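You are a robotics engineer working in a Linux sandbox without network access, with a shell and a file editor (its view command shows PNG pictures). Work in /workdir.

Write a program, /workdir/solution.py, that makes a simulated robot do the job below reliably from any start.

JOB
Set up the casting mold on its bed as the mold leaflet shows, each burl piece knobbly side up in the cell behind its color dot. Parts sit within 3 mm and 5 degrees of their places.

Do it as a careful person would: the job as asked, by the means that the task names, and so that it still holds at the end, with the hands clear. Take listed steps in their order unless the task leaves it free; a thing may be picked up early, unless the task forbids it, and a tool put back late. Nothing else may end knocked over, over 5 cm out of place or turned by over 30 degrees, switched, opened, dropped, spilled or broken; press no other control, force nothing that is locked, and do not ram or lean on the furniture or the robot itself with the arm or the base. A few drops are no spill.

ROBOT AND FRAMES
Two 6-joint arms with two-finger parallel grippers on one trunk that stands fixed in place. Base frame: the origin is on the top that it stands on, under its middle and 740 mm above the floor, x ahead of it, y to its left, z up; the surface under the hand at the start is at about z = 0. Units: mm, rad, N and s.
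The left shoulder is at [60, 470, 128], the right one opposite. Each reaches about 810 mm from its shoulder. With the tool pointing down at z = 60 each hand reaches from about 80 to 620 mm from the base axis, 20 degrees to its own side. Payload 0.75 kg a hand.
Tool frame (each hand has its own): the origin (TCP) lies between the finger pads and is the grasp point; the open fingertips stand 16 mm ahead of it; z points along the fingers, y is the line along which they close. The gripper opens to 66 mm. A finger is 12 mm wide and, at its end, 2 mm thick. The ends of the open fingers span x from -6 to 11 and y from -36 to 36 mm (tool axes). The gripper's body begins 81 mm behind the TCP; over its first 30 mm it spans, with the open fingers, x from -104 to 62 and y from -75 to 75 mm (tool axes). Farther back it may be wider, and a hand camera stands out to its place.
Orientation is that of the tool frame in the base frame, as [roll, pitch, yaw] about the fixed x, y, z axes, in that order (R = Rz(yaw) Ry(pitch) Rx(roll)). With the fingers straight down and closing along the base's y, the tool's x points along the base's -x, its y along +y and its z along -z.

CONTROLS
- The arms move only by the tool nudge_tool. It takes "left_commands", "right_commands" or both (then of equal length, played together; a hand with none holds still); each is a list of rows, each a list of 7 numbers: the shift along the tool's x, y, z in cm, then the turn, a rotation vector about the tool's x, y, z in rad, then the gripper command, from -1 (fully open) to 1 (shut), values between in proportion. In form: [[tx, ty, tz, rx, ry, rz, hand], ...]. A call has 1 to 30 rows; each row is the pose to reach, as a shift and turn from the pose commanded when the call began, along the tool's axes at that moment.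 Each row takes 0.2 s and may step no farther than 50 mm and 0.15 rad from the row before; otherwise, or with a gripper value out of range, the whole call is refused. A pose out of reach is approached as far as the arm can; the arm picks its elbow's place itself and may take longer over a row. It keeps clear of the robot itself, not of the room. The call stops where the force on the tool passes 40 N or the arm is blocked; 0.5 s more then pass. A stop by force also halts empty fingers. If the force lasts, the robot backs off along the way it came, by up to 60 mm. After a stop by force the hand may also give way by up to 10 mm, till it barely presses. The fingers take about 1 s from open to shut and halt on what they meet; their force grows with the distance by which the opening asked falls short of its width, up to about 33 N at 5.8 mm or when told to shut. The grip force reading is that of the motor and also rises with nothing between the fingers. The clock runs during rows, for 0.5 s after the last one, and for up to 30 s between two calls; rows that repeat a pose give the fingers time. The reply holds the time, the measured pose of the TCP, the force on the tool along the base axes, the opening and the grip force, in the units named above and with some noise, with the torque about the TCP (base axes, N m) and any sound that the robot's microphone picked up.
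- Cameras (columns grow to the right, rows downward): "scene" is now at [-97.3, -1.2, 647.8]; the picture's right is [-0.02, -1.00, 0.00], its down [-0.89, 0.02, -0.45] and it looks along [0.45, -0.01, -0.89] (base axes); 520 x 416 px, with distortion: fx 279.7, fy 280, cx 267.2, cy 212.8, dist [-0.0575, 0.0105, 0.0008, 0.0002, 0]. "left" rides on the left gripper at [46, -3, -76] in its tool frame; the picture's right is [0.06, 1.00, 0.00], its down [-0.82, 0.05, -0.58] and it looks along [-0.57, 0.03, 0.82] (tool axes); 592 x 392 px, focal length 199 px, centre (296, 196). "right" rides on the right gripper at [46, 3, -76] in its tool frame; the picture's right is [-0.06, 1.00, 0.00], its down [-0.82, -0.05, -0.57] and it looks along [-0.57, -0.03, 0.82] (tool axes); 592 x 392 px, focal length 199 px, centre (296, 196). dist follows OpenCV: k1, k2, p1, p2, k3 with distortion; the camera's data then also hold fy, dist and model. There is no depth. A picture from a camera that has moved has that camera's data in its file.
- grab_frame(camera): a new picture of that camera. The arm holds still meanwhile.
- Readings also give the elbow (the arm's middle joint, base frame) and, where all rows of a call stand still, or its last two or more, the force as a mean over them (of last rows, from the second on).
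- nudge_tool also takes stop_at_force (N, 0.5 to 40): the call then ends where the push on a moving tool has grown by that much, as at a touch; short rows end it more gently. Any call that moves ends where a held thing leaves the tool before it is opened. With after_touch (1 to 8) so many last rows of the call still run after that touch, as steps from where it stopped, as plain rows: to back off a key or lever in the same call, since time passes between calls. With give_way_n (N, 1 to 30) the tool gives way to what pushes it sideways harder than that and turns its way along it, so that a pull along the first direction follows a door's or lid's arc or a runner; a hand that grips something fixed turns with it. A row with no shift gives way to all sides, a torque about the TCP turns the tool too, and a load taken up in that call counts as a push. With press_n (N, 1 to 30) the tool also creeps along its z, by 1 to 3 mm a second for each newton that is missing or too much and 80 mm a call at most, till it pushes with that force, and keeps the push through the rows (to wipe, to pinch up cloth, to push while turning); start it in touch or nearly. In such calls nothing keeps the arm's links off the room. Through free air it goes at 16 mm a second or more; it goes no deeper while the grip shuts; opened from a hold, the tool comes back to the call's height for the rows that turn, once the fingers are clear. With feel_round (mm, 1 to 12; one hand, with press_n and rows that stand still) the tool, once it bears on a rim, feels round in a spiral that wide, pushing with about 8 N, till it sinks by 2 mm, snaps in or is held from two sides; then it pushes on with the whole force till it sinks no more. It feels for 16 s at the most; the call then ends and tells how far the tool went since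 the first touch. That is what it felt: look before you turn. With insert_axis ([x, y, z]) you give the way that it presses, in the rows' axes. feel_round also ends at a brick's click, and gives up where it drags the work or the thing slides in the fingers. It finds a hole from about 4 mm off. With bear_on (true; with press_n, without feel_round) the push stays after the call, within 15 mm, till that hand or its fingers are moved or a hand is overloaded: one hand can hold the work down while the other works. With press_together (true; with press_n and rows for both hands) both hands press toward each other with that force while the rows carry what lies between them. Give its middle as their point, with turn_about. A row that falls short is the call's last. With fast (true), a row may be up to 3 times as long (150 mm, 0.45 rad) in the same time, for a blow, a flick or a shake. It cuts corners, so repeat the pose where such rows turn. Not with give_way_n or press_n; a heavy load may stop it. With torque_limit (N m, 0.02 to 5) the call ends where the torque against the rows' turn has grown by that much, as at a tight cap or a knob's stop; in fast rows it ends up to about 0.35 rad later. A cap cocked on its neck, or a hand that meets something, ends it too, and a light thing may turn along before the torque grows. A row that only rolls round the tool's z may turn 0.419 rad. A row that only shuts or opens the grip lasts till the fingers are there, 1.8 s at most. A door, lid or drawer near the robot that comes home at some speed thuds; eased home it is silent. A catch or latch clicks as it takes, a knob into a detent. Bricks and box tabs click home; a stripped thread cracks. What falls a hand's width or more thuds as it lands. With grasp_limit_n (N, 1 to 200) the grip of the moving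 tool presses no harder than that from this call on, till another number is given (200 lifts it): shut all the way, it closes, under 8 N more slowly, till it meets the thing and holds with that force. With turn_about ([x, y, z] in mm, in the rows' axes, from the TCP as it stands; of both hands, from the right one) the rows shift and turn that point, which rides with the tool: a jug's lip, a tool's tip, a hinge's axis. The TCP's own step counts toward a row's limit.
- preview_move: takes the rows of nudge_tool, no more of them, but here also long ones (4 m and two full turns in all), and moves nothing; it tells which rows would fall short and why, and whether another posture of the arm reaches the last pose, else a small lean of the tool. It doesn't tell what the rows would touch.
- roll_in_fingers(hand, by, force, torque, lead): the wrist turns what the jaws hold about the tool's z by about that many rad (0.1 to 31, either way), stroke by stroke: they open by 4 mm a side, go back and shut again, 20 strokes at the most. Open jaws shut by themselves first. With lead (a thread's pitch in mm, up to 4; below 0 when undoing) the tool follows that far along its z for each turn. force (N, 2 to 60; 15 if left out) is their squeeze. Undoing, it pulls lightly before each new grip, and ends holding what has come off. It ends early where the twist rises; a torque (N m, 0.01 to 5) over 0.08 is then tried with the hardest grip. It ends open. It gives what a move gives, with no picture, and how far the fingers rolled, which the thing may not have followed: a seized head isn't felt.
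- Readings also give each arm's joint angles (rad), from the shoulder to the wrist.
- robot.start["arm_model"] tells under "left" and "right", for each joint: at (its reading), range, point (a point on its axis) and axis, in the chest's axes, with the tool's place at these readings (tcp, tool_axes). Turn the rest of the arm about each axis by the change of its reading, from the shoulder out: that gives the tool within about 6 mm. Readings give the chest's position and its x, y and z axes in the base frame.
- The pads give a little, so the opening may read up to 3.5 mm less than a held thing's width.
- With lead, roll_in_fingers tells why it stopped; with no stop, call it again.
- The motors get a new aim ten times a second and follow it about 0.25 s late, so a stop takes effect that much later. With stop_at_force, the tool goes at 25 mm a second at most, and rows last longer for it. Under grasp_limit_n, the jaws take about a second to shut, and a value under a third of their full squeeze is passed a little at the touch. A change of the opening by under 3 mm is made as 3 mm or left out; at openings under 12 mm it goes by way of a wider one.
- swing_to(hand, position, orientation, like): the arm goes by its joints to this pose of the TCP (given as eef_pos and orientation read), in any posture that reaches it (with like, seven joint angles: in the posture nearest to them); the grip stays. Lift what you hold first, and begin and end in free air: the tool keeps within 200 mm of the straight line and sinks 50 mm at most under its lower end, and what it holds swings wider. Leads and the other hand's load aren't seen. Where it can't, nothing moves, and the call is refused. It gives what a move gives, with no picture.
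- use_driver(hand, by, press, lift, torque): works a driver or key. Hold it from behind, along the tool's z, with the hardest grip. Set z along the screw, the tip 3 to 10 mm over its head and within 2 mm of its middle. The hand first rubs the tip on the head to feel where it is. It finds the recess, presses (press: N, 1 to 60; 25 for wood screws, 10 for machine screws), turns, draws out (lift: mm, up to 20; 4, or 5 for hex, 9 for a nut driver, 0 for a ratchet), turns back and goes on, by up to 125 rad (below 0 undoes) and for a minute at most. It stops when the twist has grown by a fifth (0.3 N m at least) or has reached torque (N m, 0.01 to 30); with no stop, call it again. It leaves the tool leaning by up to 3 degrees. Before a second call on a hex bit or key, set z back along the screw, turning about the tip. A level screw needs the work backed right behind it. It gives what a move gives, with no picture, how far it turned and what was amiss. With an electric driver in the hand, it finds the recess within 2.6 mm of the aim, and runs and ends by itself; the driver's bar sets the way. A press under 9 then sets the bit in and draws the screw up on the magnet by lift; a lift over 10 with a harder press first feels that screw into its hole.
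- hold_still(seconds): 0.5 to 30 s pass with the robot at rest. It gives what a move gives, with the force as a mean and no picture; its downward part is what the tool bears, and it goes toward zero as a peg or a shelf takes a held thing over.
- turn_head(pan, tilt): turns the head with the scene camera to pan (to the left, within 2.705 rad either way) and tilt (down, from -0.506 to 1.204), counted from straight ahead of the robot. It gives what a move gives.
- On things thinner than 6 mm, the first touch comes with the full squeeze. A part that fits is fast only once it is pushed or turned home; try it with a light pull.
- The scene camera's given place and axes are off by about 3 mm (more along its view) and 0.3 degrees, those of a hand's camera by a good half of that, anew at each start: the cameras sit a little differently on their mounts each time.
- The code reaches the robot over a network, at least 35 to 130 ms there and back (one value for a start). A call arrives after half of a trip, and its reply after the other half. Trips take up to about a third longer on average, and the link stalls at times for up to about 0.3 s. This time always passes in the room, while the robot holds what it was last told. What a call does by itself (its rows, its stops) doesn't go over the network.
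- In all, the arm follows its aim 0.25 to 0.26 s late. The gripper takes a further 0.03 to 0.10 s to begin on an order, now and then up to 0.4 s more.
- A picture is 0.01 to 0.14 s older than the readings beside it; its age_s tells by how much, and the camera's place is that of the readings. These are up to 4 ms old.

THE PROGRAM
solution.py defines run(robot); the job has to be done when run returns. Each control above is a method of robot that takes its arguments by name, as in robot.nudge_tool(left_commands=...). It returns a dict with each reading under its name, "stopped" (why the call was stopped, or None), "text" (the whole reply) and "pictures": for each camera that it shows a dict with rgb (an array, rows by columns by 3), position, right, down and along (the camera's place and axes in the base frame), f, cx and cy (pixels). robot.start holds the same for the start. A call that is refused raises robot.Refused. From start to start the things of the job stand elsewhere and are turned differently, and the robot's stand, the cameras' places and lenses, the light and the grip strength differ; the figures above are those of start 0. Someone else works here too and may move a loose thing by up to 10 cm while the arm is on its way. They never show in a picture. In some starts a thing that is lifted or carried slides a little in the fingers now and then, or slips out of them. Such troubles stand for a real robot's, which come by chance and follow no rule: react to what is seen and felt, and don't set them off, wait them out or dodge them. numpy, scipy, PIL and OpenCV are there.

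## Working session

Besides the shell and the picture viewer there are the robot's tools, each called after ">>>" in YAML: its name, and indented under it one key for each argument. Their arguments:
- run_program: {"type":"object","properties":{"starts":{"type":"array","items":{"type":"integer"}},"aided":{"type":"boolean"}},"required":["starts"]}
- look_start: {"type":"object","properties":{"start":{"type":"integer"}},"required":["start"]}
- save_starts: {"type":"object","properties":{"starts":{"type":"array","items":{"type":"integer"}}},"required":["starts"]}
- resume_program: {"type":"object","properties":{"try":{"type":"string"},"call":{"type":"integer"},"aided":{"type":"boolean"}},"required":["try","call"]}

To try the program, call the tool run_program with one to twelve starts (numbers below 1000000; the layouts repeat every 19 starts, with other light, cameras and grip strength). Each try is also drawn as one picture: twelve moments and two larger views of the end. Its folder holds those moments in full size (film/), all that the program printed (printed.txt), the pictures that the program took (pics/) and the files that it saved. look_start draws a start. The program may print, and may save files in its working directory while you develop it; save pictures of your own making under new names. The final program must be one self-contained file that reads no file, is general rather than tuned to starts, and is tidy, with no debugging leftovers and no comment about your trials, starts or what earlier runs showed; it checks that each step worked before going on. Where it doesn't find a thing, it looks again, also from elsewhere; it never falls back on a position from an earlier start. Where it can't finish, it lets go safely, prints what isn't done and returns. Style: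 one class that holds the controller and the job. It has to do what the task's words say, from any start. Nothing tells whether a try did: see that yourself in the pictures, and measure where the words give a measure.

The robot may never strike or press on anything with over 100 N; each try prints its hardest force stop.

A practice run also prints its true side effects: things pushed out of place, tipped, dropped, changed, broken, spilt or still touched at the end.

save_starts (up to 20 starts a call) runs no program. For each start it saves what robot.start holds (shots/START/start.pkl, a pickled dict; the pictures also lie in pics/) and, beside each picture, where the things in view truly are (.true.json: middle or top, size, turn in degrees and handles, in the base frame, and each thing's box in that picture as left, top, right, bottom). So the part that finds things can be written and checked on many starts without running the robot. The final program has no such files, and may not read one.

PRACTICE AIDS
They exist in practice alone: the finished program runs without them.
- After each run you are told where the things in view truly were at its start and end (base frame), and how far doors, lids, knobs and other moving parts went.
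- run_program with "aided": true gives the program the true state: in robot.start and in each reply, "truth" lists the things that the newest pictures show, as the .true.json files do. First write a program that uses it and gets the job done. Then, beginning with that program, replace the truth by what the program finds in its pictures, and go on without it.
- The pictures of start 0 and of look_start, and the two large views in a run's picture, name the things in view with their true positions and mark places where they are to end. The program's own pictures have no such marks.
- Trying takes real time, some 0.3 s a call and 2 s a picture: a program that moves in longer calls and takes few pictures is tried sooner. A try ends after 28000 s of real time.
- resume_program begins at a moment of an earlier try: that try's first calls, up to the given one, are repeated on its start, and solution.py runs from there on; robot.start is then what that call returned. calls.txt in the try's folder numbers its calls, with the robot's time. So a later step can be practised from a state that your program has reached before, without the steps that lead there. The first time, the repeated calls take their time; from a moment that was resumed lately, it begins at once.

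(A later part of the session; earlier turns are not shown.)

```bash
cd /workdir && sed -n 900,1210p src/c_job.py
```

```text
        return total

    def sight(self, arm):
        """Measure the held part and the walls in one picture. True if the held part is seen."""
        view = self.look(arm)
        self.measure_walls(view)
        return self.measure_held(arm, view)

    def tap_along(self, arm, edge, rim, slide, beyond):
        """Tap a leaning part along the rim that it bears on, till it is in line or sinks.

        Friction holds it while it bears, and also while it is pushed against a side. So it is
        moved between taps, and along each axis only as far as needed.
        """
        def error():
            return offset(np.eye(4), inverse(rim) @ arm.tool @ edge)

        def in_base(twist):
            return np.kron(np.eye(2), rim[:3, :3]) @ twist
        first, asked = error()[:2], np.zeros(2)
        for _ in range(14):
            self.settle(arm, TOUCH)
            way = error()
            spare = asked - (first - way[:2])
            due = (way[:2] * slide + beyond > .2) & (spare * slide < 5)
            if way[2] > 3 or not (due * slide).any():
                break
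            step = np.where(slide, due * slide, .6 * way[:2] * (np.abs(spare) < 3))
            asked += step
            self.creep(arm, (0, 0, self.load(arm) / 3 + 2, 0, 0, 0),
                       in_base(np.r_[step, 0, 0, 0, .6 * way[5]]), np.zeros(6),
                       (0, 0, -2, 0, 0, 0), pivot=rim[:3, 3])
        self.creep(arm, in_base(np.r_[np.clip(spare, -1.5, 1.5) - spare, 0, 0, 0, 0]))

    def feel_in(self, arm, seat, nominal, beyond, aside):
        """Lean the held part so that a lower edge dips into its seat; line it up and right it."""
        leg = YOKE_LEG if seat.shape is YOKE else 0
        slide = min(slides_at(seat, nominal), key=lambda slide: np.linalg.norm(
            wrist_of(arm.shoulder, nominal @ leaning(seat.shape, slide) @ inverse(arm.hold))))

        def edge():
            return arm.hold @ shift(z=leg)

        def rim():
            return raised(self.aim(seat, nominal), seat.depth + leg) @ shift(aside * (not slide[0]))

        def entry():
            return rim() @ shift(*-1.8 * slide) @ leaning(seat.shape, slide)
        self.travel(arm, raised(entry(), leg + 30) @ inverse(edge()))
        self.sight(arm)
        self.reach(arm, raised(entry(), leg + 22) @ inverse(edge()), within=2.5)
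        self.descend(arm, edge(), entry(), leg + 12)
        if not self.sight(arm) or not self.descend(arm, edge(), entry(), 1.5, stride=1.5):
            return False
        self.tap_along(arm, edge(), rim(), slide, beyond)
        for share in (.6, .3, 0, 0):
            self.steer(arm, edge(), rim() @ shift(*.3 * slide) @ leaning(seat.shape, share * slide),
                       np.clip((PRESS - self.load(arm)) / 3, 0, 1.8))
        if offset(rim(), arm.tool @ edge())[2] < 3.5:
            self.settle(arm, PRESS)
        return offset(rim(), arm.tool @ edge())[2] > 3

    def bring_home(self, arm, seat, nominal):
        """Lower a part that has entered its seat. A divider beside its slots pushes the walls apart."""
        if seat.shape is DIVIDER:
            self.descend(arm, arm.hold, self.aim(seat, nominal), seat.depth - 13, stride=3)
            if self.splay(self.look(arm)) > MOST_SPLAY:
                return False
        for _ in range(3):
            goal = self.aim(seat, nominal)
            self.descend(arm, arm.hold, goal, 2, stride=3)
            self.settle(arm, 2 * TOUCH)
            if offset(arm.held.pose, goal)[2] < HOME[seat.shape.kind]:
                return True
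            self.creep(arm, (0, 0, self.load(arm) / 3 + 1, 0, 0, 0))
            self.sight(arm)
        return False

    def insert(self, arm, seat, nominal):
        """Bring the held part into its seat, varying the aim a little from try to try."""
        for aim in ((0, 0), (.4, 0), (0, .9), (0, -.9), (.8, 0), (-.3, 0), (.4, 1.5), (.4, -1.5)):
            if self.feel_in(arm, seat, nominal, *aim) and self.bring_home(arm, seat, nominal):
                return self.let_go(arm, 7 if seat.shape is YOKE else 14)
            self.withdraw(arm, nominal[2, 3] + seat.depth + 4 + YOKE_LEG * (seat.shape is YOKE))
            self.go(arm, raised(arm.tool, 30), stride=8)
        raise Trouble(f'the {seat.name} does not go in')

    def withdraw(self, arm, height):
        """Draw the held part straight up till its foot is at this height, without side pressure."""
        track = arm.held.pose
        for _ in range(25):
            if arm.held.pose[2, 3] < height:
                self.steer(arm, arm.hold, track, -3)

    def lay_in(self, arm, seat, nominal):
        """Lower a burl piece into its cell.

        The fingers do not fit far down beside it. So they let it sink the last bit between them,
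        take it again by its top, and set it down in the middle.
        """
        part = arm.held
        self.travel(arm, raised(nominal, seat.depth + 22) @ inverse(arm.hold))
        self.sight(arm)
        goal = self.aim(seat, nominal)
        self.reach(arm, raised(goal, seat.depth + 14) @ inverse(arm.hold), within=2.5)
        self.descend(arm, arm.hold, goal, seat.depth + 7)
        self.sight(arm)
        tips = carry(inverse(arm.hold), (0, 0, FINGERTIP))[2]
        self.descend(arm, arm.hold, goal, max(seat.depth - CELL_REACH - tips, .5))
        left = offset(part.pose, goal)[2]
        if left > seat.depth - 15:
            raise Trouble(f'the {seat.name} does not go in')
        if left > 2:
            arm.held = None
            self.set_gap(arm, arm.width + CELL_OPENING)
            self.set_gap(arm, 0)
            if arm.gap > arm.width - 2:
                arm.held, arm.hold = part, inverse(arm.tool) @ raised(part.pose, -left)
                self.go(arm, raised(arm.tool, 8), stride=4)
                self.sight(arm)
                self.descend(arm, arm.hold, goal, .5, stride=1.5)
        self.let_go(arm, CELL_OPENING)

    def stand_down(self, arm, spot):
        """Set the held part on the table."""
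        self.travel(arm, raised(spot, 30) @ inverse(arm.hold))
        self.measure_held(arm, self.look(arm))
        self.reach(arm, raised(spot, 15) @ inverse(arm.hold), within=2.5)
        self.descend(arm, arm.hold, spot, 3, stride=3)
        self.settle(arm, TOUCH)
        part = arm.held
        self.let_go(arm, 14)
        part.pose = pose(part.pose[:3, 3] * (1, 1, 0) + (0, 0, spot[2, 3]), spot[:3, :3])

    def is_askew(self, view, part, seat):
        """Whether the picture shows a divider beside its slots, or a part with one end on the rim."""
        if part.shape.kind in ('divider', 'burl'):
            return part.shape is DIVIDER and self.splay(view) > MOST_SPLAY
        goal = place_in(seat, part)
        pitch = seat.depth / (WALL.size[0] if part.shape is WALL else 2 * WALL_Y)
        prior = spread((.7, .6, .2, .005, .002, .7 / part.shape.size[0]), goal)
        propped = [raised(goal, seat.depth / 2) @ about_middle(part.shape, turn(y=side * pitch))
                   for side in (1, -1)]
        level, *rivals = (self.fit_part(view, part, guess, prior).share for guess in [goal] + propped)
        return max(rivals) > max(level + .04, .55)

    def is_seated(self, view, part, seat):
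        """Whether the picture shows the part in this seat; if so, its pose is updated."""
        goal = place_in(seat, part)
        burl = part.shape.kind == 'burl'
        sigmas = ([(2, 2, .1, .002, .002, .04), (3, 3, 4, .1, .1, .04)] if burl else
                  [(.7, .7, .2, .005, .003, .01), (1.5, 1.5, 3, .03, .02, .02)])
        priors = [spread(each, goal) for each in sigmas]
        fit = self.fit_twice(view, part, goal, priors, lowest=goal[2, 3] - 1.5)
        error = offset(fit.pose, goal)
        if burl:
            others = [body for body in self.bodies() if body is not part]
            placed = (hue_share(view, Record(shape=part.shape, pose=fit.pose), others) > .6
                      and error[2] < 8 and tilt_of(fit.pose) < .3)
        else:
            placed = np.linalg.norm(error[:3]) < 3 and np.linalg.norm(error[3:]) < .07
        seated = placed and fit.share > .55 and fit.matched > 12
        if seated:
            part.pose = fit.pose
        return seated

    # -------------------------------------------------------------- the job, step by step

    def missing(self):
        return [part for part in self.parts if part.pose is None]

    def confirm(self, arm, part, seat):
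        """Look at a part from one or two places, and count it as seated if it is."""
        spots = [self.beside(arm, arm.tool), arm.tool]
        for spot in reversed(spots) if part.shape.kind == 'burl' else spots:
            view = self.look_from(arm, spot, 8)
            if self.is_askew(view, part, seat):
                break
            if self.is_seated(view, part, seat):
                seat.part, part.seat = part, seat
                return True
        return False

    def advance(self, parts, seats):
        """Look at the handiest of these parts, and move it on unless it is in a seat already."""
        plan = self.plan(parts, seats)
        arm, part = self.inspect(plan), plan.part
        seat = self.seat_near(part)
        if not (seat and self.confirm(arm, part, seat)):
            self.move(part, seats)

    def move(self, part, seats):
        """Bring a part into one of these seats, or a step nearer to that; without seats, aside."""
        plan = self.plan([part], seats)
        failures = sum(np.linalg.norm(place - middle_of(part)) < 12 for place in self.failed_picks)
        if failures > 1 or not np.isfinite(plan.cost):
            self.failed_picks = []
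            if self.on_bed(part.shape, part.pose) and self.take_apart() or self.shove(part):
                return
        if not np.isfinite(plan.cost):
            self.lose(part, f'there is no way to move the {part.shape.kind}')
        arm, seat = plan.arm, plan.seat
        self.failed_picks.append(middle_of(part))
        grasp = self.take(arm, part, plan.grasp)
        self.failed_picks.pop()
        if seat:
            (self.lay_in if part.shape.kind == 'burl' else self.insert)(arm, seat, plan.goal)
            if not self.confirm(arm, part, seat):
                raise Trouble(f'the {seat.name} is not in its seat')
        elif plan.goal is not None:
            self.stand_down(arm, plan.goal)
        elif grasp.shared:
            self.put_aside(self.hand_over(arm))
        else:
            self.put_aside(arm)
            self.survey()

    def take_apart(self):
        """Put aside the last seated part that the fingers can get at. False if there is none."""
        for seat in filled(self.seats)[::-1]:
            part = seat.part
            if np.isfinite(self.plan([part], []).cost):
                seat.part = part.seat = None
                self.move(part, [])
                return True
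        return False

    def next_step(self, due):
        """Fill this seat or one like it, once nothing is missing, astray on the bed or in too early."""
        loose = [part for part in self.parts if part.seat is None and part.pose is not None]
        strays = [part for part in loose if self.on_bed(part.shape, part.pose)]
        early = any(STAGES.index(seat.shape.kind) > STAGES.index(due.shape.kind)
                    for seat in filled(self.seats))
        if strays:
            self.advance(strays, [])
        elif self.missing():
            self.search()
        elif not (early and self.take_apart()):
            self.advance([part for part in loose if part.shape is due.shape],
                         [seat for seat in self.seats if seat.shape is due.shape and not seat.part])

    def check_mold(self):
        """Look the mold over. A part that no view shows in its seat counts as missing."""
        doubtful = filled(self.seats)
        for spot, arm in product(((-20, 50, 125, 0, 0), (10, 0, 125, -60, 10)), self.arms):
            if doubtful:
                view = self.look_from(arm, self.viewpoint(arm, *spot), 15)
                doubtful = [seat for seat in doubtful if not self.is_seated(view, seat.part, seat)]
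        for seat in doubtful:
            seat.part.pose = seat.part.seat = seat.part = None
        if doubtful:
            raise Trouble('out of place: ' + ', '.join(seat.name for seat in doubtful))

    def free_hands(self):
        """Draw empty hands away from whatever they are at, and set down what is still held."""
        for arm in self.arms:
            if arm.held and arm.gap < arm.width - 4:
                arm.held.pose = arm.held = None
            if not arm.held and not arm.parked:
                self.back_off(arm, min(max(arm.gap + 4, 20), FULL_GAP))
        for arm in self.arms:
            if arm.held:
                self.withdraw(arm, GROOVE_FLOOR + WALL_HEIGHT)
                self.put_aside(arm)

    def work(self):
        """Take stock, and do what is left of the job in the leaflet's order."""
        if self.troubles:
            self.free_hands()
        self.survey()
        for arm in self.arms[::-1]:
            if not arm.learnt:
                self.learn_arm(arm)
        self.check_mold()
        for _ in range(4 * len(self.seats)):
            empty = [seat for seat in self.seats if seat.part is None]
            if not empty:
                return self.check_mold()
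            self.next_step(empty[0])
        raise Trouble('the job does not get on')

    def run(self):
        while self.troubles < PATIENCE:
            try:
                self.work()
                break
            except SETBACKS as trouble:
                print('Trouble:', trouble)
                self.troubles += 1
        self.finish()

    def finish(self):
        """Let go safely, take the hands away and tell what is not done."""
        steps = [self.free_hands] * 2 if self.troubles == PATIENCE else []
        steps += [partial(step, arm) for step in (self.set_down_here, self.park) for arm in self.arms]
        for step in steps:
            try:
                step()
            except SETBACKS as trouble:
                print('Trouble:', trouble)
        missing = [seat.name for seat in self.seats if seat.part is None]
        if missing or not self.seats:
            print('Not done:', ', '.join(missing) or 'the whole mold')
        else:
            print('The mold is set up.')


def run(robot):
    MoldSetter(robot).run()
```

```bash
cd /workdir && cat hooks.py; cat fin.py; cat t48.py; cat x_resume.py; cat res.sh; cat edit.py
```

```text
# ================================================================== DEV HOOKS
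import sys as _sys, pickle as _pk, time as _tm, os as _os, traceback as _tb
np.set_printoptions(precision=2, suppress=True, linewidth=200)
_DEG = np.array([1, 1, 1, 57.3, 57.3, 57.3])
_f = None
def _log(*a):
    global _f
    if _f is None: _f = open('dbg.txt', 'w')
    print(*a, file=_f, flush=True)
class _Rec:
    def __init__(s, robot):
        s._r = robot; s.start = robot.start; s.Refused = robot.Refused; s.log = []; s.n = 0; s.truth = None; s.t = 0
    def __getattr__(s, name):
        def call(**kw):
            s.n += 1
            r = getattr(s._r, name)(**kw); s.log.append((name, kw, r)); s.truth = r.get('truth', s.truth); s.t = r.get('time', s.t)
            if r.get('stopped') or 'sound' in r.get('text', '').lower() or 'short' in r.get('text', '').lower(): _log(f'[{s.n}] TEXT', r['text'][:330].replace('\n', ' | '))
            return r
        return call
def _overlay(view, bodies, name):
    im = cv2.resize(view.image[..., ::-1].clip(0, 255).astype(np.uint8), None, fx=2, fy=2, interpolation=cv2.INTER_CUBIC)
    for b in bodies:
        for u in visible_edges(view, [b], bodies).pixels:
            cv2.circle(im, tuple(((u + .5) * 32 - 8).astype(int)), 12, (0, 0, 255) if b.shape is not YOKE else (255, 255, 0), -1, cv2.LINE_AA, 4)
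    cv2.drawContours(im, [c * 2 for c in cv2.findContours(np.uint8(view.clear < .5), cv2.RETR_LIST, cv2.CHAIN_APPROX_NONE)[0]], -1, (0, 160, 160), 1)
    _os.makedirs('dbg', exist_ok=True); cv2.imwrite(f'dbg/{name}.jpg', im, [cv2.IMWRITE_JPEG_QUALITY, 88])
_align = align
_last = []
def align(*a, **k):
    f = _align(*a, **k); _last.append(f); return f
class _Dev(MoldSetter):
    def p(s, *a): _log(f'[{s.robot.n} {s.robot.t:.0f}s]', *a)
    def survey(s, *a, **k):
        r = super().survey(*a, **k); _overlay(s.scene, s.bodies(), f'{s.robot.n:04d}_scene')
        s.p('survey', s.bed.pose[:2, 3], [(q.shape.kind, None if q.pose is None else (carry(q.pose, q.shape.middle).round().astype(int).tolist(), round(q.pose[2, 2]))) for q in s.parts if q.seat is None]); return r
    def look(s, arm, *a, **k):
        s.view = None
        try: return super().look(arm, *a, **k)
        finally: _overlay(s.view, s.bodies(), f'{s.robot.n:04d}_{arm.name}')
    def calibrate(s, arm, view):
        s.view = view; ok = super().calibrate(arm, view); f = _last[-1]
        s.p('  cal', arm.name, bool(ok), f'{f.matched:.0f}/{f.expected}', f.twist * _DEG); return ok
    def measure_held(s, arm, view):
        h = arm.hold; n = len(_last)
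        try: return super().measure_held(arm, view)
        finally: _overlay(view, s.bodies(), f'{s.robot.n:04d}_{arm.name}'); ch = offset(arm.hold, h) * _DEG; s.p('  held' if np.abs(ch).max() < 2 else '  SLID', arm.held.shape.kind, [f'{f.matched:.0f}/{f.expected}' for f in _last[n:]], 'change', ch[::2].round(1), s.true_err(arm.held))
    def identify(s, view, part, *a, **k):
        h = part.pose; n = len(_last); ok = super().identify(view, part, *a, **k)
        s.p('  ident', part.shape.kind, ok, len(_last) - n, [f'{f.matched:.0f}/{f.expected}' for f in sorted(_last[n:], key=lambda f: f.expected / 2 - f.matched)[:3]], offset(part.pose, h) * _DEG, 'z %.1f up' % part.pose[2, 3], part.pose[:3, 2] * 57.3)
        _overlay(view, s.bodies(), f'{s.robot.n:04d}_id'); return ok
    def plan(s, *a, **k):
        t = _tm.process_time(); q = super().plan(*a, **k)
        s.p('plan', q.part.shape.kind, q.part.pose[:2, 3].round(), q.arm.name, q.seat.name if q.seat else 'FALLEN' if q.goal is None else q.goal[:2, 3], 'cost %.0f' % q.cost, 'lean %.0f' % np.degrees(np.arcsin(-q.grasp.tool[2, 0])), 'w', q.grasp.width, '%.1fs' % (_tm.process_time() - t)); return q
    def creep(s, arm, *tw, **k):
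        twist = np.sum(tw, 0)
        try: super().creep(arm, *tw, **k)
        finally:
            e = offset(inverse(s.ref) @ arm.held.pose, np.eye(4)) * _DEG if arm.held and getattr(s, 'ref', None) is not None else offset(arm.tool, s.tgoal) * _DEG
            s.p('    creep', *('%.1f' % v for v in twist * _DEG), '->', *('%.1f' % v for v in e), 'load %.1f' % s.load(arm))
    def descend(s, arm, hold, goal, *a, **k):
        s.tgoal = goal @ inverse(hold); s.p('   descend', a, k); return super().descend(arm, hold, goal, *a, **k)
    def feel_in(s, arm, seat, nominal, *a):
        s.ref = s.aim(seat, nominal); r = super().feel_in(arm, seat, nominal, *a); s.p('FEEL', seat.name, a, r); return r
    def stand_down(s, arm, spot, *a): s.p('RELAY', spot[:2, 3]); s.ref = spot; super().stand_down(arm, spot, *a)
    def let_go(s, arm, *a): s.tgoal = arm.tool; super().let_go(arm, *a)
    def withdraw(s, *a): s.p('withdraw'); super().withdraw(*a)
    def take(s, *a):
        g = super().take(*a); s.ref = None; return g
    def _unused(s, *a):
        super().take(*a); s.ref = None
    def tap_along(s, arm, *a):
        e = lambda: ' '.join('%.1f' % v for v in offset(inverse(s.ref) @ arm.held.pose, np.eye(4)) * _DEG)
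        n = s.robot.n; e0 = e(); super().tap_along(arm, *a); s.p('  TAP', s.robot.n - n, 'calls', e0, '=>', e())
    def true_err(s, part):
        if not s.robot.truth or part is None: return ''
        mid = carry(part.pose, part.shape.middle)
        c = [t for t in s.robot.truth if part.shape.kind in t['name'] and 'holder' not in t['name'] and 'centre' in t]
        if not c: return ''
        t = min(c, key=lambda t: np.linalg.norm(np.array(t['centre']) - mid))
        return 'truth-est %s tilt %s (%.0f)' % ((np.array(t['centre']) - mid).round(1), t.get('tilt'), np.degrees(np.arccos(min(part.pose[2, 2], 1))))
    def aim(s, seat, nominal):
        s.ref = super().aim(seat, nominal); return s.ref
    def work(s):
        s.ref = None
        try: return super().work()
        except Exception as t: s.p("RECOVER", t, "" if isinstance(t, Trouble) else _tb.format_exc()); raise
    def splay(s, view):
        r = super().splay(view); s.p('  SPLAY %.1f' % r, [f'{f.matched:.0f}/{f.expected}' for f in _last[-4:]]); return r
    def meeting(s, giver, taker):
        t = _tm.process_time(); f, g = super().meeting(giver, taker); s.p('MEET', giver.name, f[:3, 3].round(), 'grasp', g.tool[:3, 3].round(), g.width, '%.1fs' % (_tm.process_time() - t)); s.ref = None; s.meet = 2; return f, g
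    def fit_part(s, view, part, *a, **k):
        f = super().fit_part(view, part, *a, **k)
        if getattr(s, 'meet', 0):
            s.meet -= 1; s.p('  taker sees', f'{f.matched:.0f}/{f.expected}', f.twist * _DEG); _overlay(view, [Record(shape=part.shape, pose=f.pose)], f'{s.robot.n:04d}_meet')
        return f
    def grip(s, arm, part, frame, grasp):
        try: super().grip(arm, part, frame, grasp)
        finally: s.p('  grip', arm.name, arm.gap, 'of', grasp.width, (offset(arm.tool, frame @ grasp.tool) * _DEG).round(1))
    def is_seated(s, view, part, seat, *a, **k):
        ok = super().is_seated(view, part, seat, *a, **k)
        s.p('CHECKED' if part.seat else 'SEATED', seat.name, ok, [f'{f.matched:.0f}/{f.expected}' for f in _last[-2:]], '' if part.shape.kind != 'burl' else '%.2f' % hue_share(view, part, s.bodies()), min((offset(inverse(g) @ part.pose, np.eye(4)) * _DEG for g in alike(part.shape, seat.pose)), key=np.linalg.norm))
        _overlay(view, s.bodies(), f'{s.robot.n:04d}_seat'); return ok
def run(robot):
    cv2.setNumThreads(1); r = _Rec(robot); job = _Dev(r)
    try: job.run()
    finally:
        _pk.dump((r.start, r.log), open('log.pkl', 'wb')); print('cpu %.0f calls %d' % (_tm.process_time(), r.n))
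_shove = MoldSetter.shove
def _dev_shove(s, part):
    s.p('SHOVE', part.shape.kind, middle_of(part).round()); s.ref = None; r = _shove(s, part); s.p('SHOVED', r); return r
_Dev.shove = _dev_shove
_askew = MoldSetter.is_askew
def _dev_askew(s, view, part, seat):
    r = _askew(s, view, part, seat)
    if part.shape.kind in ('wall', 'yoke'): s.p('  ASKEW', seat.name, r, ['%.2f' % f.share for f in _last[-3:]])
    return r
_Dev.is_askew = _dev_askew
_apart = MoldSetter.take_apart
def _dev_apart(s):
    s.p('APART'); r = _apart(s); s.p('APARTED', r); return r
_Dev.take_apart = _dev_apart
_search = MoldSetter.search
def _dev_search(s):
    s.p('SEARCH', [q.shape.kind for q in s.missing()]); m = s.missing(); _search(s); s.p('SEARCHED', [None if q.pose is None else (middle_of(q).round().tolist(), round(q.pose[2, 2])) for q in m])
_Dev.search = _dev_search
"""fin.py RUN... : last true places of the parts against their nominal places (aided runs only)"""
import pickle,glob,sys,numpy as np
for pat in sys.argv[1:]:
  for f in sorted(glob.glob(f'runs/{pat}*/log.pkl')):
    st,log=pickle.load(open(f,'rb')); T={}
    for n,k,r in log:
        for t in r.get('truth') or []:
            if 'burl' in t['name']: T[t['name']]=t
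    out=[]
    for n,y in (('blue',38),('orange',0),('purple',-38)):
        t=T[n+' burl piece']; c=np.array(t['centre'])
        out.append('(%d %d %d)'%((c[0]-10+25)%50-25,(c[1]-y+25)%50-25,(t['yaw']+180)%180-90))
    print(f[5:16],*out)
import glob,re,numpy as np,sys
np.set_printoptions(precision=2,suppress=True)
def vec(s): return [float(x) for x in s.replace('[',' ').replace(']',' ').split()]
R=[]
for f in sorted(glob.glob('runs/0[234]*/dbg.txt')):
    if int(f[5:8])<int(sys.argv[1]): continue
    L=open(f).read().split('\n')
    for i,l in enumerate(L):
        if 'SEATED' in l and 'burl' in l and 'True' in l:
            j=i
            while j>0 and 'plan ' not in L[j]: j-=1
            H=[x for x in L[j:i] if re.search('(held|SLID) burl',x) and 'truth-est' in x]
            C=[x for x in L[j:i] if 'creep' in x]
            if len(H)!=3: continue
            te=[vec(re.search(r'truth-est (\[.*?\])',x).group(1)) for x in H]
            ch=vec(re.search(r'change (\[.*?\])',H[2]).group(1))
            R.append(te[0]+te[1]+te[2]+ch+vec(C[-1].split('->')[1].split('load')[0])[:3]+vec(l[l.rfind('['):])[:2])
R=np.array(R); rms=lambda a:np.sqrt((a**2).mean(0))
print(len(R),'samples'); 
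for k,n in enumerate(['truth-est 1','truth-est 2','truth-est 3 (after regrip)','change 3 (tool x,z,ry)','steering residual']): print(n,'rms',rms(R[:,3*k:3*k+3]),'mean',R[:,3*k:3*k+3].mean(0))
print('seen at the end rms',rms(R[:,15:17])); print('corr |change| with |err3|',np.corrcoef(np.abs(R[:,9]),np.abs(R[:,7]))[0,1], 'corr resid/seen',np.corrcoef(R[:,12],R[:,15])[0,1],np.corrcoef(R[:,13],R[:,16])[0,1])
print(np.c_[R[:,4],R[:,7],R[:,9],R[:,12:14],R[:,15:17]].round(1)[:40].tolist())
# dev harness: goes on from a moment of an earlier run with that run's state
def run(robot):
    import json; _sys.path.insert(0, '/workdir'); import rj
    name, n = json.load(open('/workdir/tmp/resume.json'))
    cache = f'/workdir/tmp/state_{name}_{n}.pkl'
    if not _os.path.exists(cache):
        m, old = rj.job(name, n)
        _pk.dump((old.robot.start, old.arms, old.bed, old.seats, old.parts, old.leaflets, old.scene), open(cache, 'wb'))
    start, arms, bed, seats, parts, leaflets, scene = _pk.load(open(cache, 'rb'))
    cv2.setNumThreads(1); r = _Rec(robot); r.start = start; job = _Dev(r)
    bed.shape = make_bed(DYES); job.set_bed(bed)
    for a in arms: a.learnt = True
    for new, old in zip(job.parts, parts):
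        new.pose = old.pose; new.eye = scene.camera[:3, 3]
        for a, b in zip(job.seats, seats):
            if b.part is old: a.part, new.seat = new, a
        for arm in arms:
            if arm.held is old: arm.held = new
    job.arms, job.leaflets, job.scene, job.troubles = arms, leaflets, scene, 1
    try: job.run()
    finally:
        _pk.dump((r.start, r.log), open('log.pkl', 'wb')); print('cpu %.0f calls %d' % (_tm.process_time(), r.n))
#!/bin/bash
# usage: res.sh NNN : compact course of each start of a batch
for d in runs/$1_start*; do echo -n "${d#runs/}: "; grep -E "FEEL|SEATED|CHECKED|RECOVER|SLID|^\[[0-9]+\] TEXT|RELAY|MEET|APART|SEARCH|SHOVE" $d/dbg.txt | awk '/FEEL/{printf "%s", ($NF=="True"?"+":"-")} /SEATED/{printf "%s%s%s ", substr($4,1,1),substr($5,1,1),(/True/?"":"!")} /CHECKED.*False/{printf "?"} /RECOVER/{printf "R%s] ",$1} /SLID/{printf "~"} /TEXT/{printf "T"} /RELAY/{printf "down "} /MEET/{printf "meet "} /APART$/{printf "apart "} /SEARCH /{printf "search "} /SHOVE /{printf "shove "} END{print ""}'; done
import re
class Src:
    def __init__(s, path): s.path = path; s.t = open(path).read()
    def method(s, name, new):
        m = re.search(r'(    @staticmethod\n)?    def %s\(.*?(?=\n    (@staticmethod|def |# -----)|\n\ndef run)' % name, s.t, re.S)
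        assert m, name
        body = new.strip('\n')
        s.t = s.t[:m.start()] + (body + '\n' if body else '') + s.t[m.end() + (0 if body else 1):]
    def func(s, name, new):
        m = re.search(r'^def %s\(.*?(?=\n\n\n|\Z)' % name, s.t, re.S | re.M)
        assert m, name
        s.t = s.t[:m.start()] + new.strip('\n') + s.t[m.end():]
    def sub(s, old, new):
        assert s.t.count(old) == 1, (s.t.count(old), old)
        s.t = s.t.replace(old, new)
    def save(s): open(s.path, 'w').write(s.t)
```

```bash
cd /workdir && python t48.py 20; python fin.py 02 03 04 2>/dev/null | head -50; ls runs | tail -30
```

```text
38 samples
truth-est 1 rms [2.51 3.39 1.6 ] mean [-1.23 -0.92  1.44]
truth-est 2 rms [2.51 3.27 1.8 ] mean [-1.31 -0.85  1.66]
truth-est 3 (after regrip) rms [2.51 3.61 0.98] mean [-1.26 -0.83  0.82]
change 3 (tool x,z,ry) rms [0.81 0.4  0.1 ] mean [-0.46 -0.27 -0.06]
steering residual rms [0.62 0.76 8.87] mean [-0.05  0.13  5.01]
seen at the end rms [1.03 1.28]
corr |change| with |err3| -0.029159587923784442 corr resid/seen 0.4725838060482711 0.19581480252983902
[[4.5, 5.4, 0.0, -0.8, 1.1, -0.8, 0.3], [5.4, 6.5, 0.5, 1.1, 1.3, 0.4, 0.2], [5.8, 6.3, 0.3, 0.9, -0.5, -1.2, -1.1], [0.4, 0.2, -0.7, -0.3, 0.2, 1.0, -1.2], [1.5, 1.2, -0.7, 0.9, -0.3, -0.2, -2.0], [1.1, 2.4, -0.5, 0.0, -0.3, -0.5, -0.3], [-2.1, -2.8, 0.5, -0.7, 1.0, -0.6, -0.2], [-1.6, -3.3, -0.3, -0.1, -0.5, 0.4, 0.0], [-2.4, -1.2, -0.4, -0.8, -1.3, 0.2, -1.3], [-3.5, -3.9, -0.2, 0.9, -1.0, 1.2, -0.4], [-2.8, -4.1, 0.1, -0.3, -0.2, 0.5, 1.3], [-2.9, -2.9, -1.4, 0.3, -0.2, 0.4, -0.2], [-0.2, -1.5, -0.8, -0.3, -0.0, -0.3, 0.5], [-0.0, -1.0, -0.2, 0.2, -0.3, 1.7, 1.2], [-6.4, -7.7, -0.4, 0.0, 0.5, 0.3, -1.6], [-7.4, -5.0, 0.1, -0.6, -0.5, -2.0, 1.7], [-6.8, -8.6, -0.0, 0.7, 1.4, 3.7, -2.1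], [-6.7, -6.4, -0.8, -0.5, 0.4, -0.4, 0.0], [-5.8, -5.8, -3.4, 0.3, 1.2, -0.1, -1.8], [-6.6, -6.7, 0.3, 0.7, 0.2, -0.6, 0.3], [-0.9, -1.7, -0.3, 0.2, 1.2, 1.5, 2.0], [0.8, 0.3, -0.5, 0.1, -0.8, -0.7, -1.0], [1.9, 2.9, -0.1, -1.2, -0.8, -1.6, -1.2], [1.0, 2.4, -0.6, -0.7, 0.8, 0.3, -0.4], [-0.9, -3.0, 0.0, 0.4, -0.1, 0.9, -0.6], [-0.6, 0.4, -0.1, 0.3, 0.5, 0.2, -3.3], [0.6, 0.4, -1.1, -0.2, -0.5, 0.0, -1.0], [-0.4, -0.4, -0.3, 0.3, 0.3, -0.3, 0.2], [-0.2, -0.8, -0.6, 0.5, 0.3, -0.5, 0.0], [0.8, 0.8, -0.6, -0.3, -0.4, -0.8, -0.9], [0.6, 0.2, -0.8, 0.6, 0.4, 0.1, -0.2], [-1.1, 1.3, -1.2, -0.9, -1.1, -0.7, -2.0], [1.3, 1.8, -0.1, -0.8, -0.0, -0.8, -0.5], [-0.4, 0.3, -0.6, 0.5, 2.1, 0.4, 1.7], [1.1, 0.9, -0.0, -0.6, 0.3, -1.7, 1.1], [0.4, 0.5, -0.6, -0.7, 0.5, -0.7, 0.8], [0.0, 1.2, -1.3, -1.2, 0.2, -1.2, 2.5], [0.1, -0.1, -0.7, 0.1, -0.1, 0.6, 1.4]]
020_start0/ (0 -1 2) (-1 -2 0) (-1 0 0)
020_start12 (-1 1 0) (-1 2 0) (-2 2 0)
020_start13 (1 0 2) (2 -2 -2) (2 0 0)
020_start14 (0 0 -1) (-1 1 -1) (-1 -1 -1)
020_start15 (-1 0 -2) (-1 1 0) (1 -1 0)
020_start16 (-1 1 0) (1 -1 0) (1 2 1)
021_start10 (-23 15 26) (24 -24 26) (10 5 -46)
021_start16 (19 18 -79) (5 -20 30) (-14 -9 -33)
021_start8/ (-15 21 -80) (-6 5 -31) (-7 14 -3)
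022_start10 (-2 -2 0) (-1 -1 -1) (-1 -2 0)
022_start8/ (-2 -2 0) (-1 -2 0) (-1 -1 0)
023_start17 (-2 1 0) (-1 2 0) (-2 0 0)
023_start18 (0 0 1) (0 1 -2) (-1 0 2)
023_start2/ (0 -1 0) (-1 -2 0) (1 0 0)
023_start3/ (-24 -13 54) (-1 6 60) (7 -14 64)
029_start4
030_start40
030_start41
031_start22
032_start22
033_start22
034_start22
035_start22
036_start1
036_start10
036_start12
036_start4
037_start11
037_start13
037_start2
037_start3
037_start6
037_start7
038_start0
038_start14
038_start5
038_start8
038_start9
039_start15
039_start16
039_start17
039_start4
040_start22
041_start22
042_start22
```

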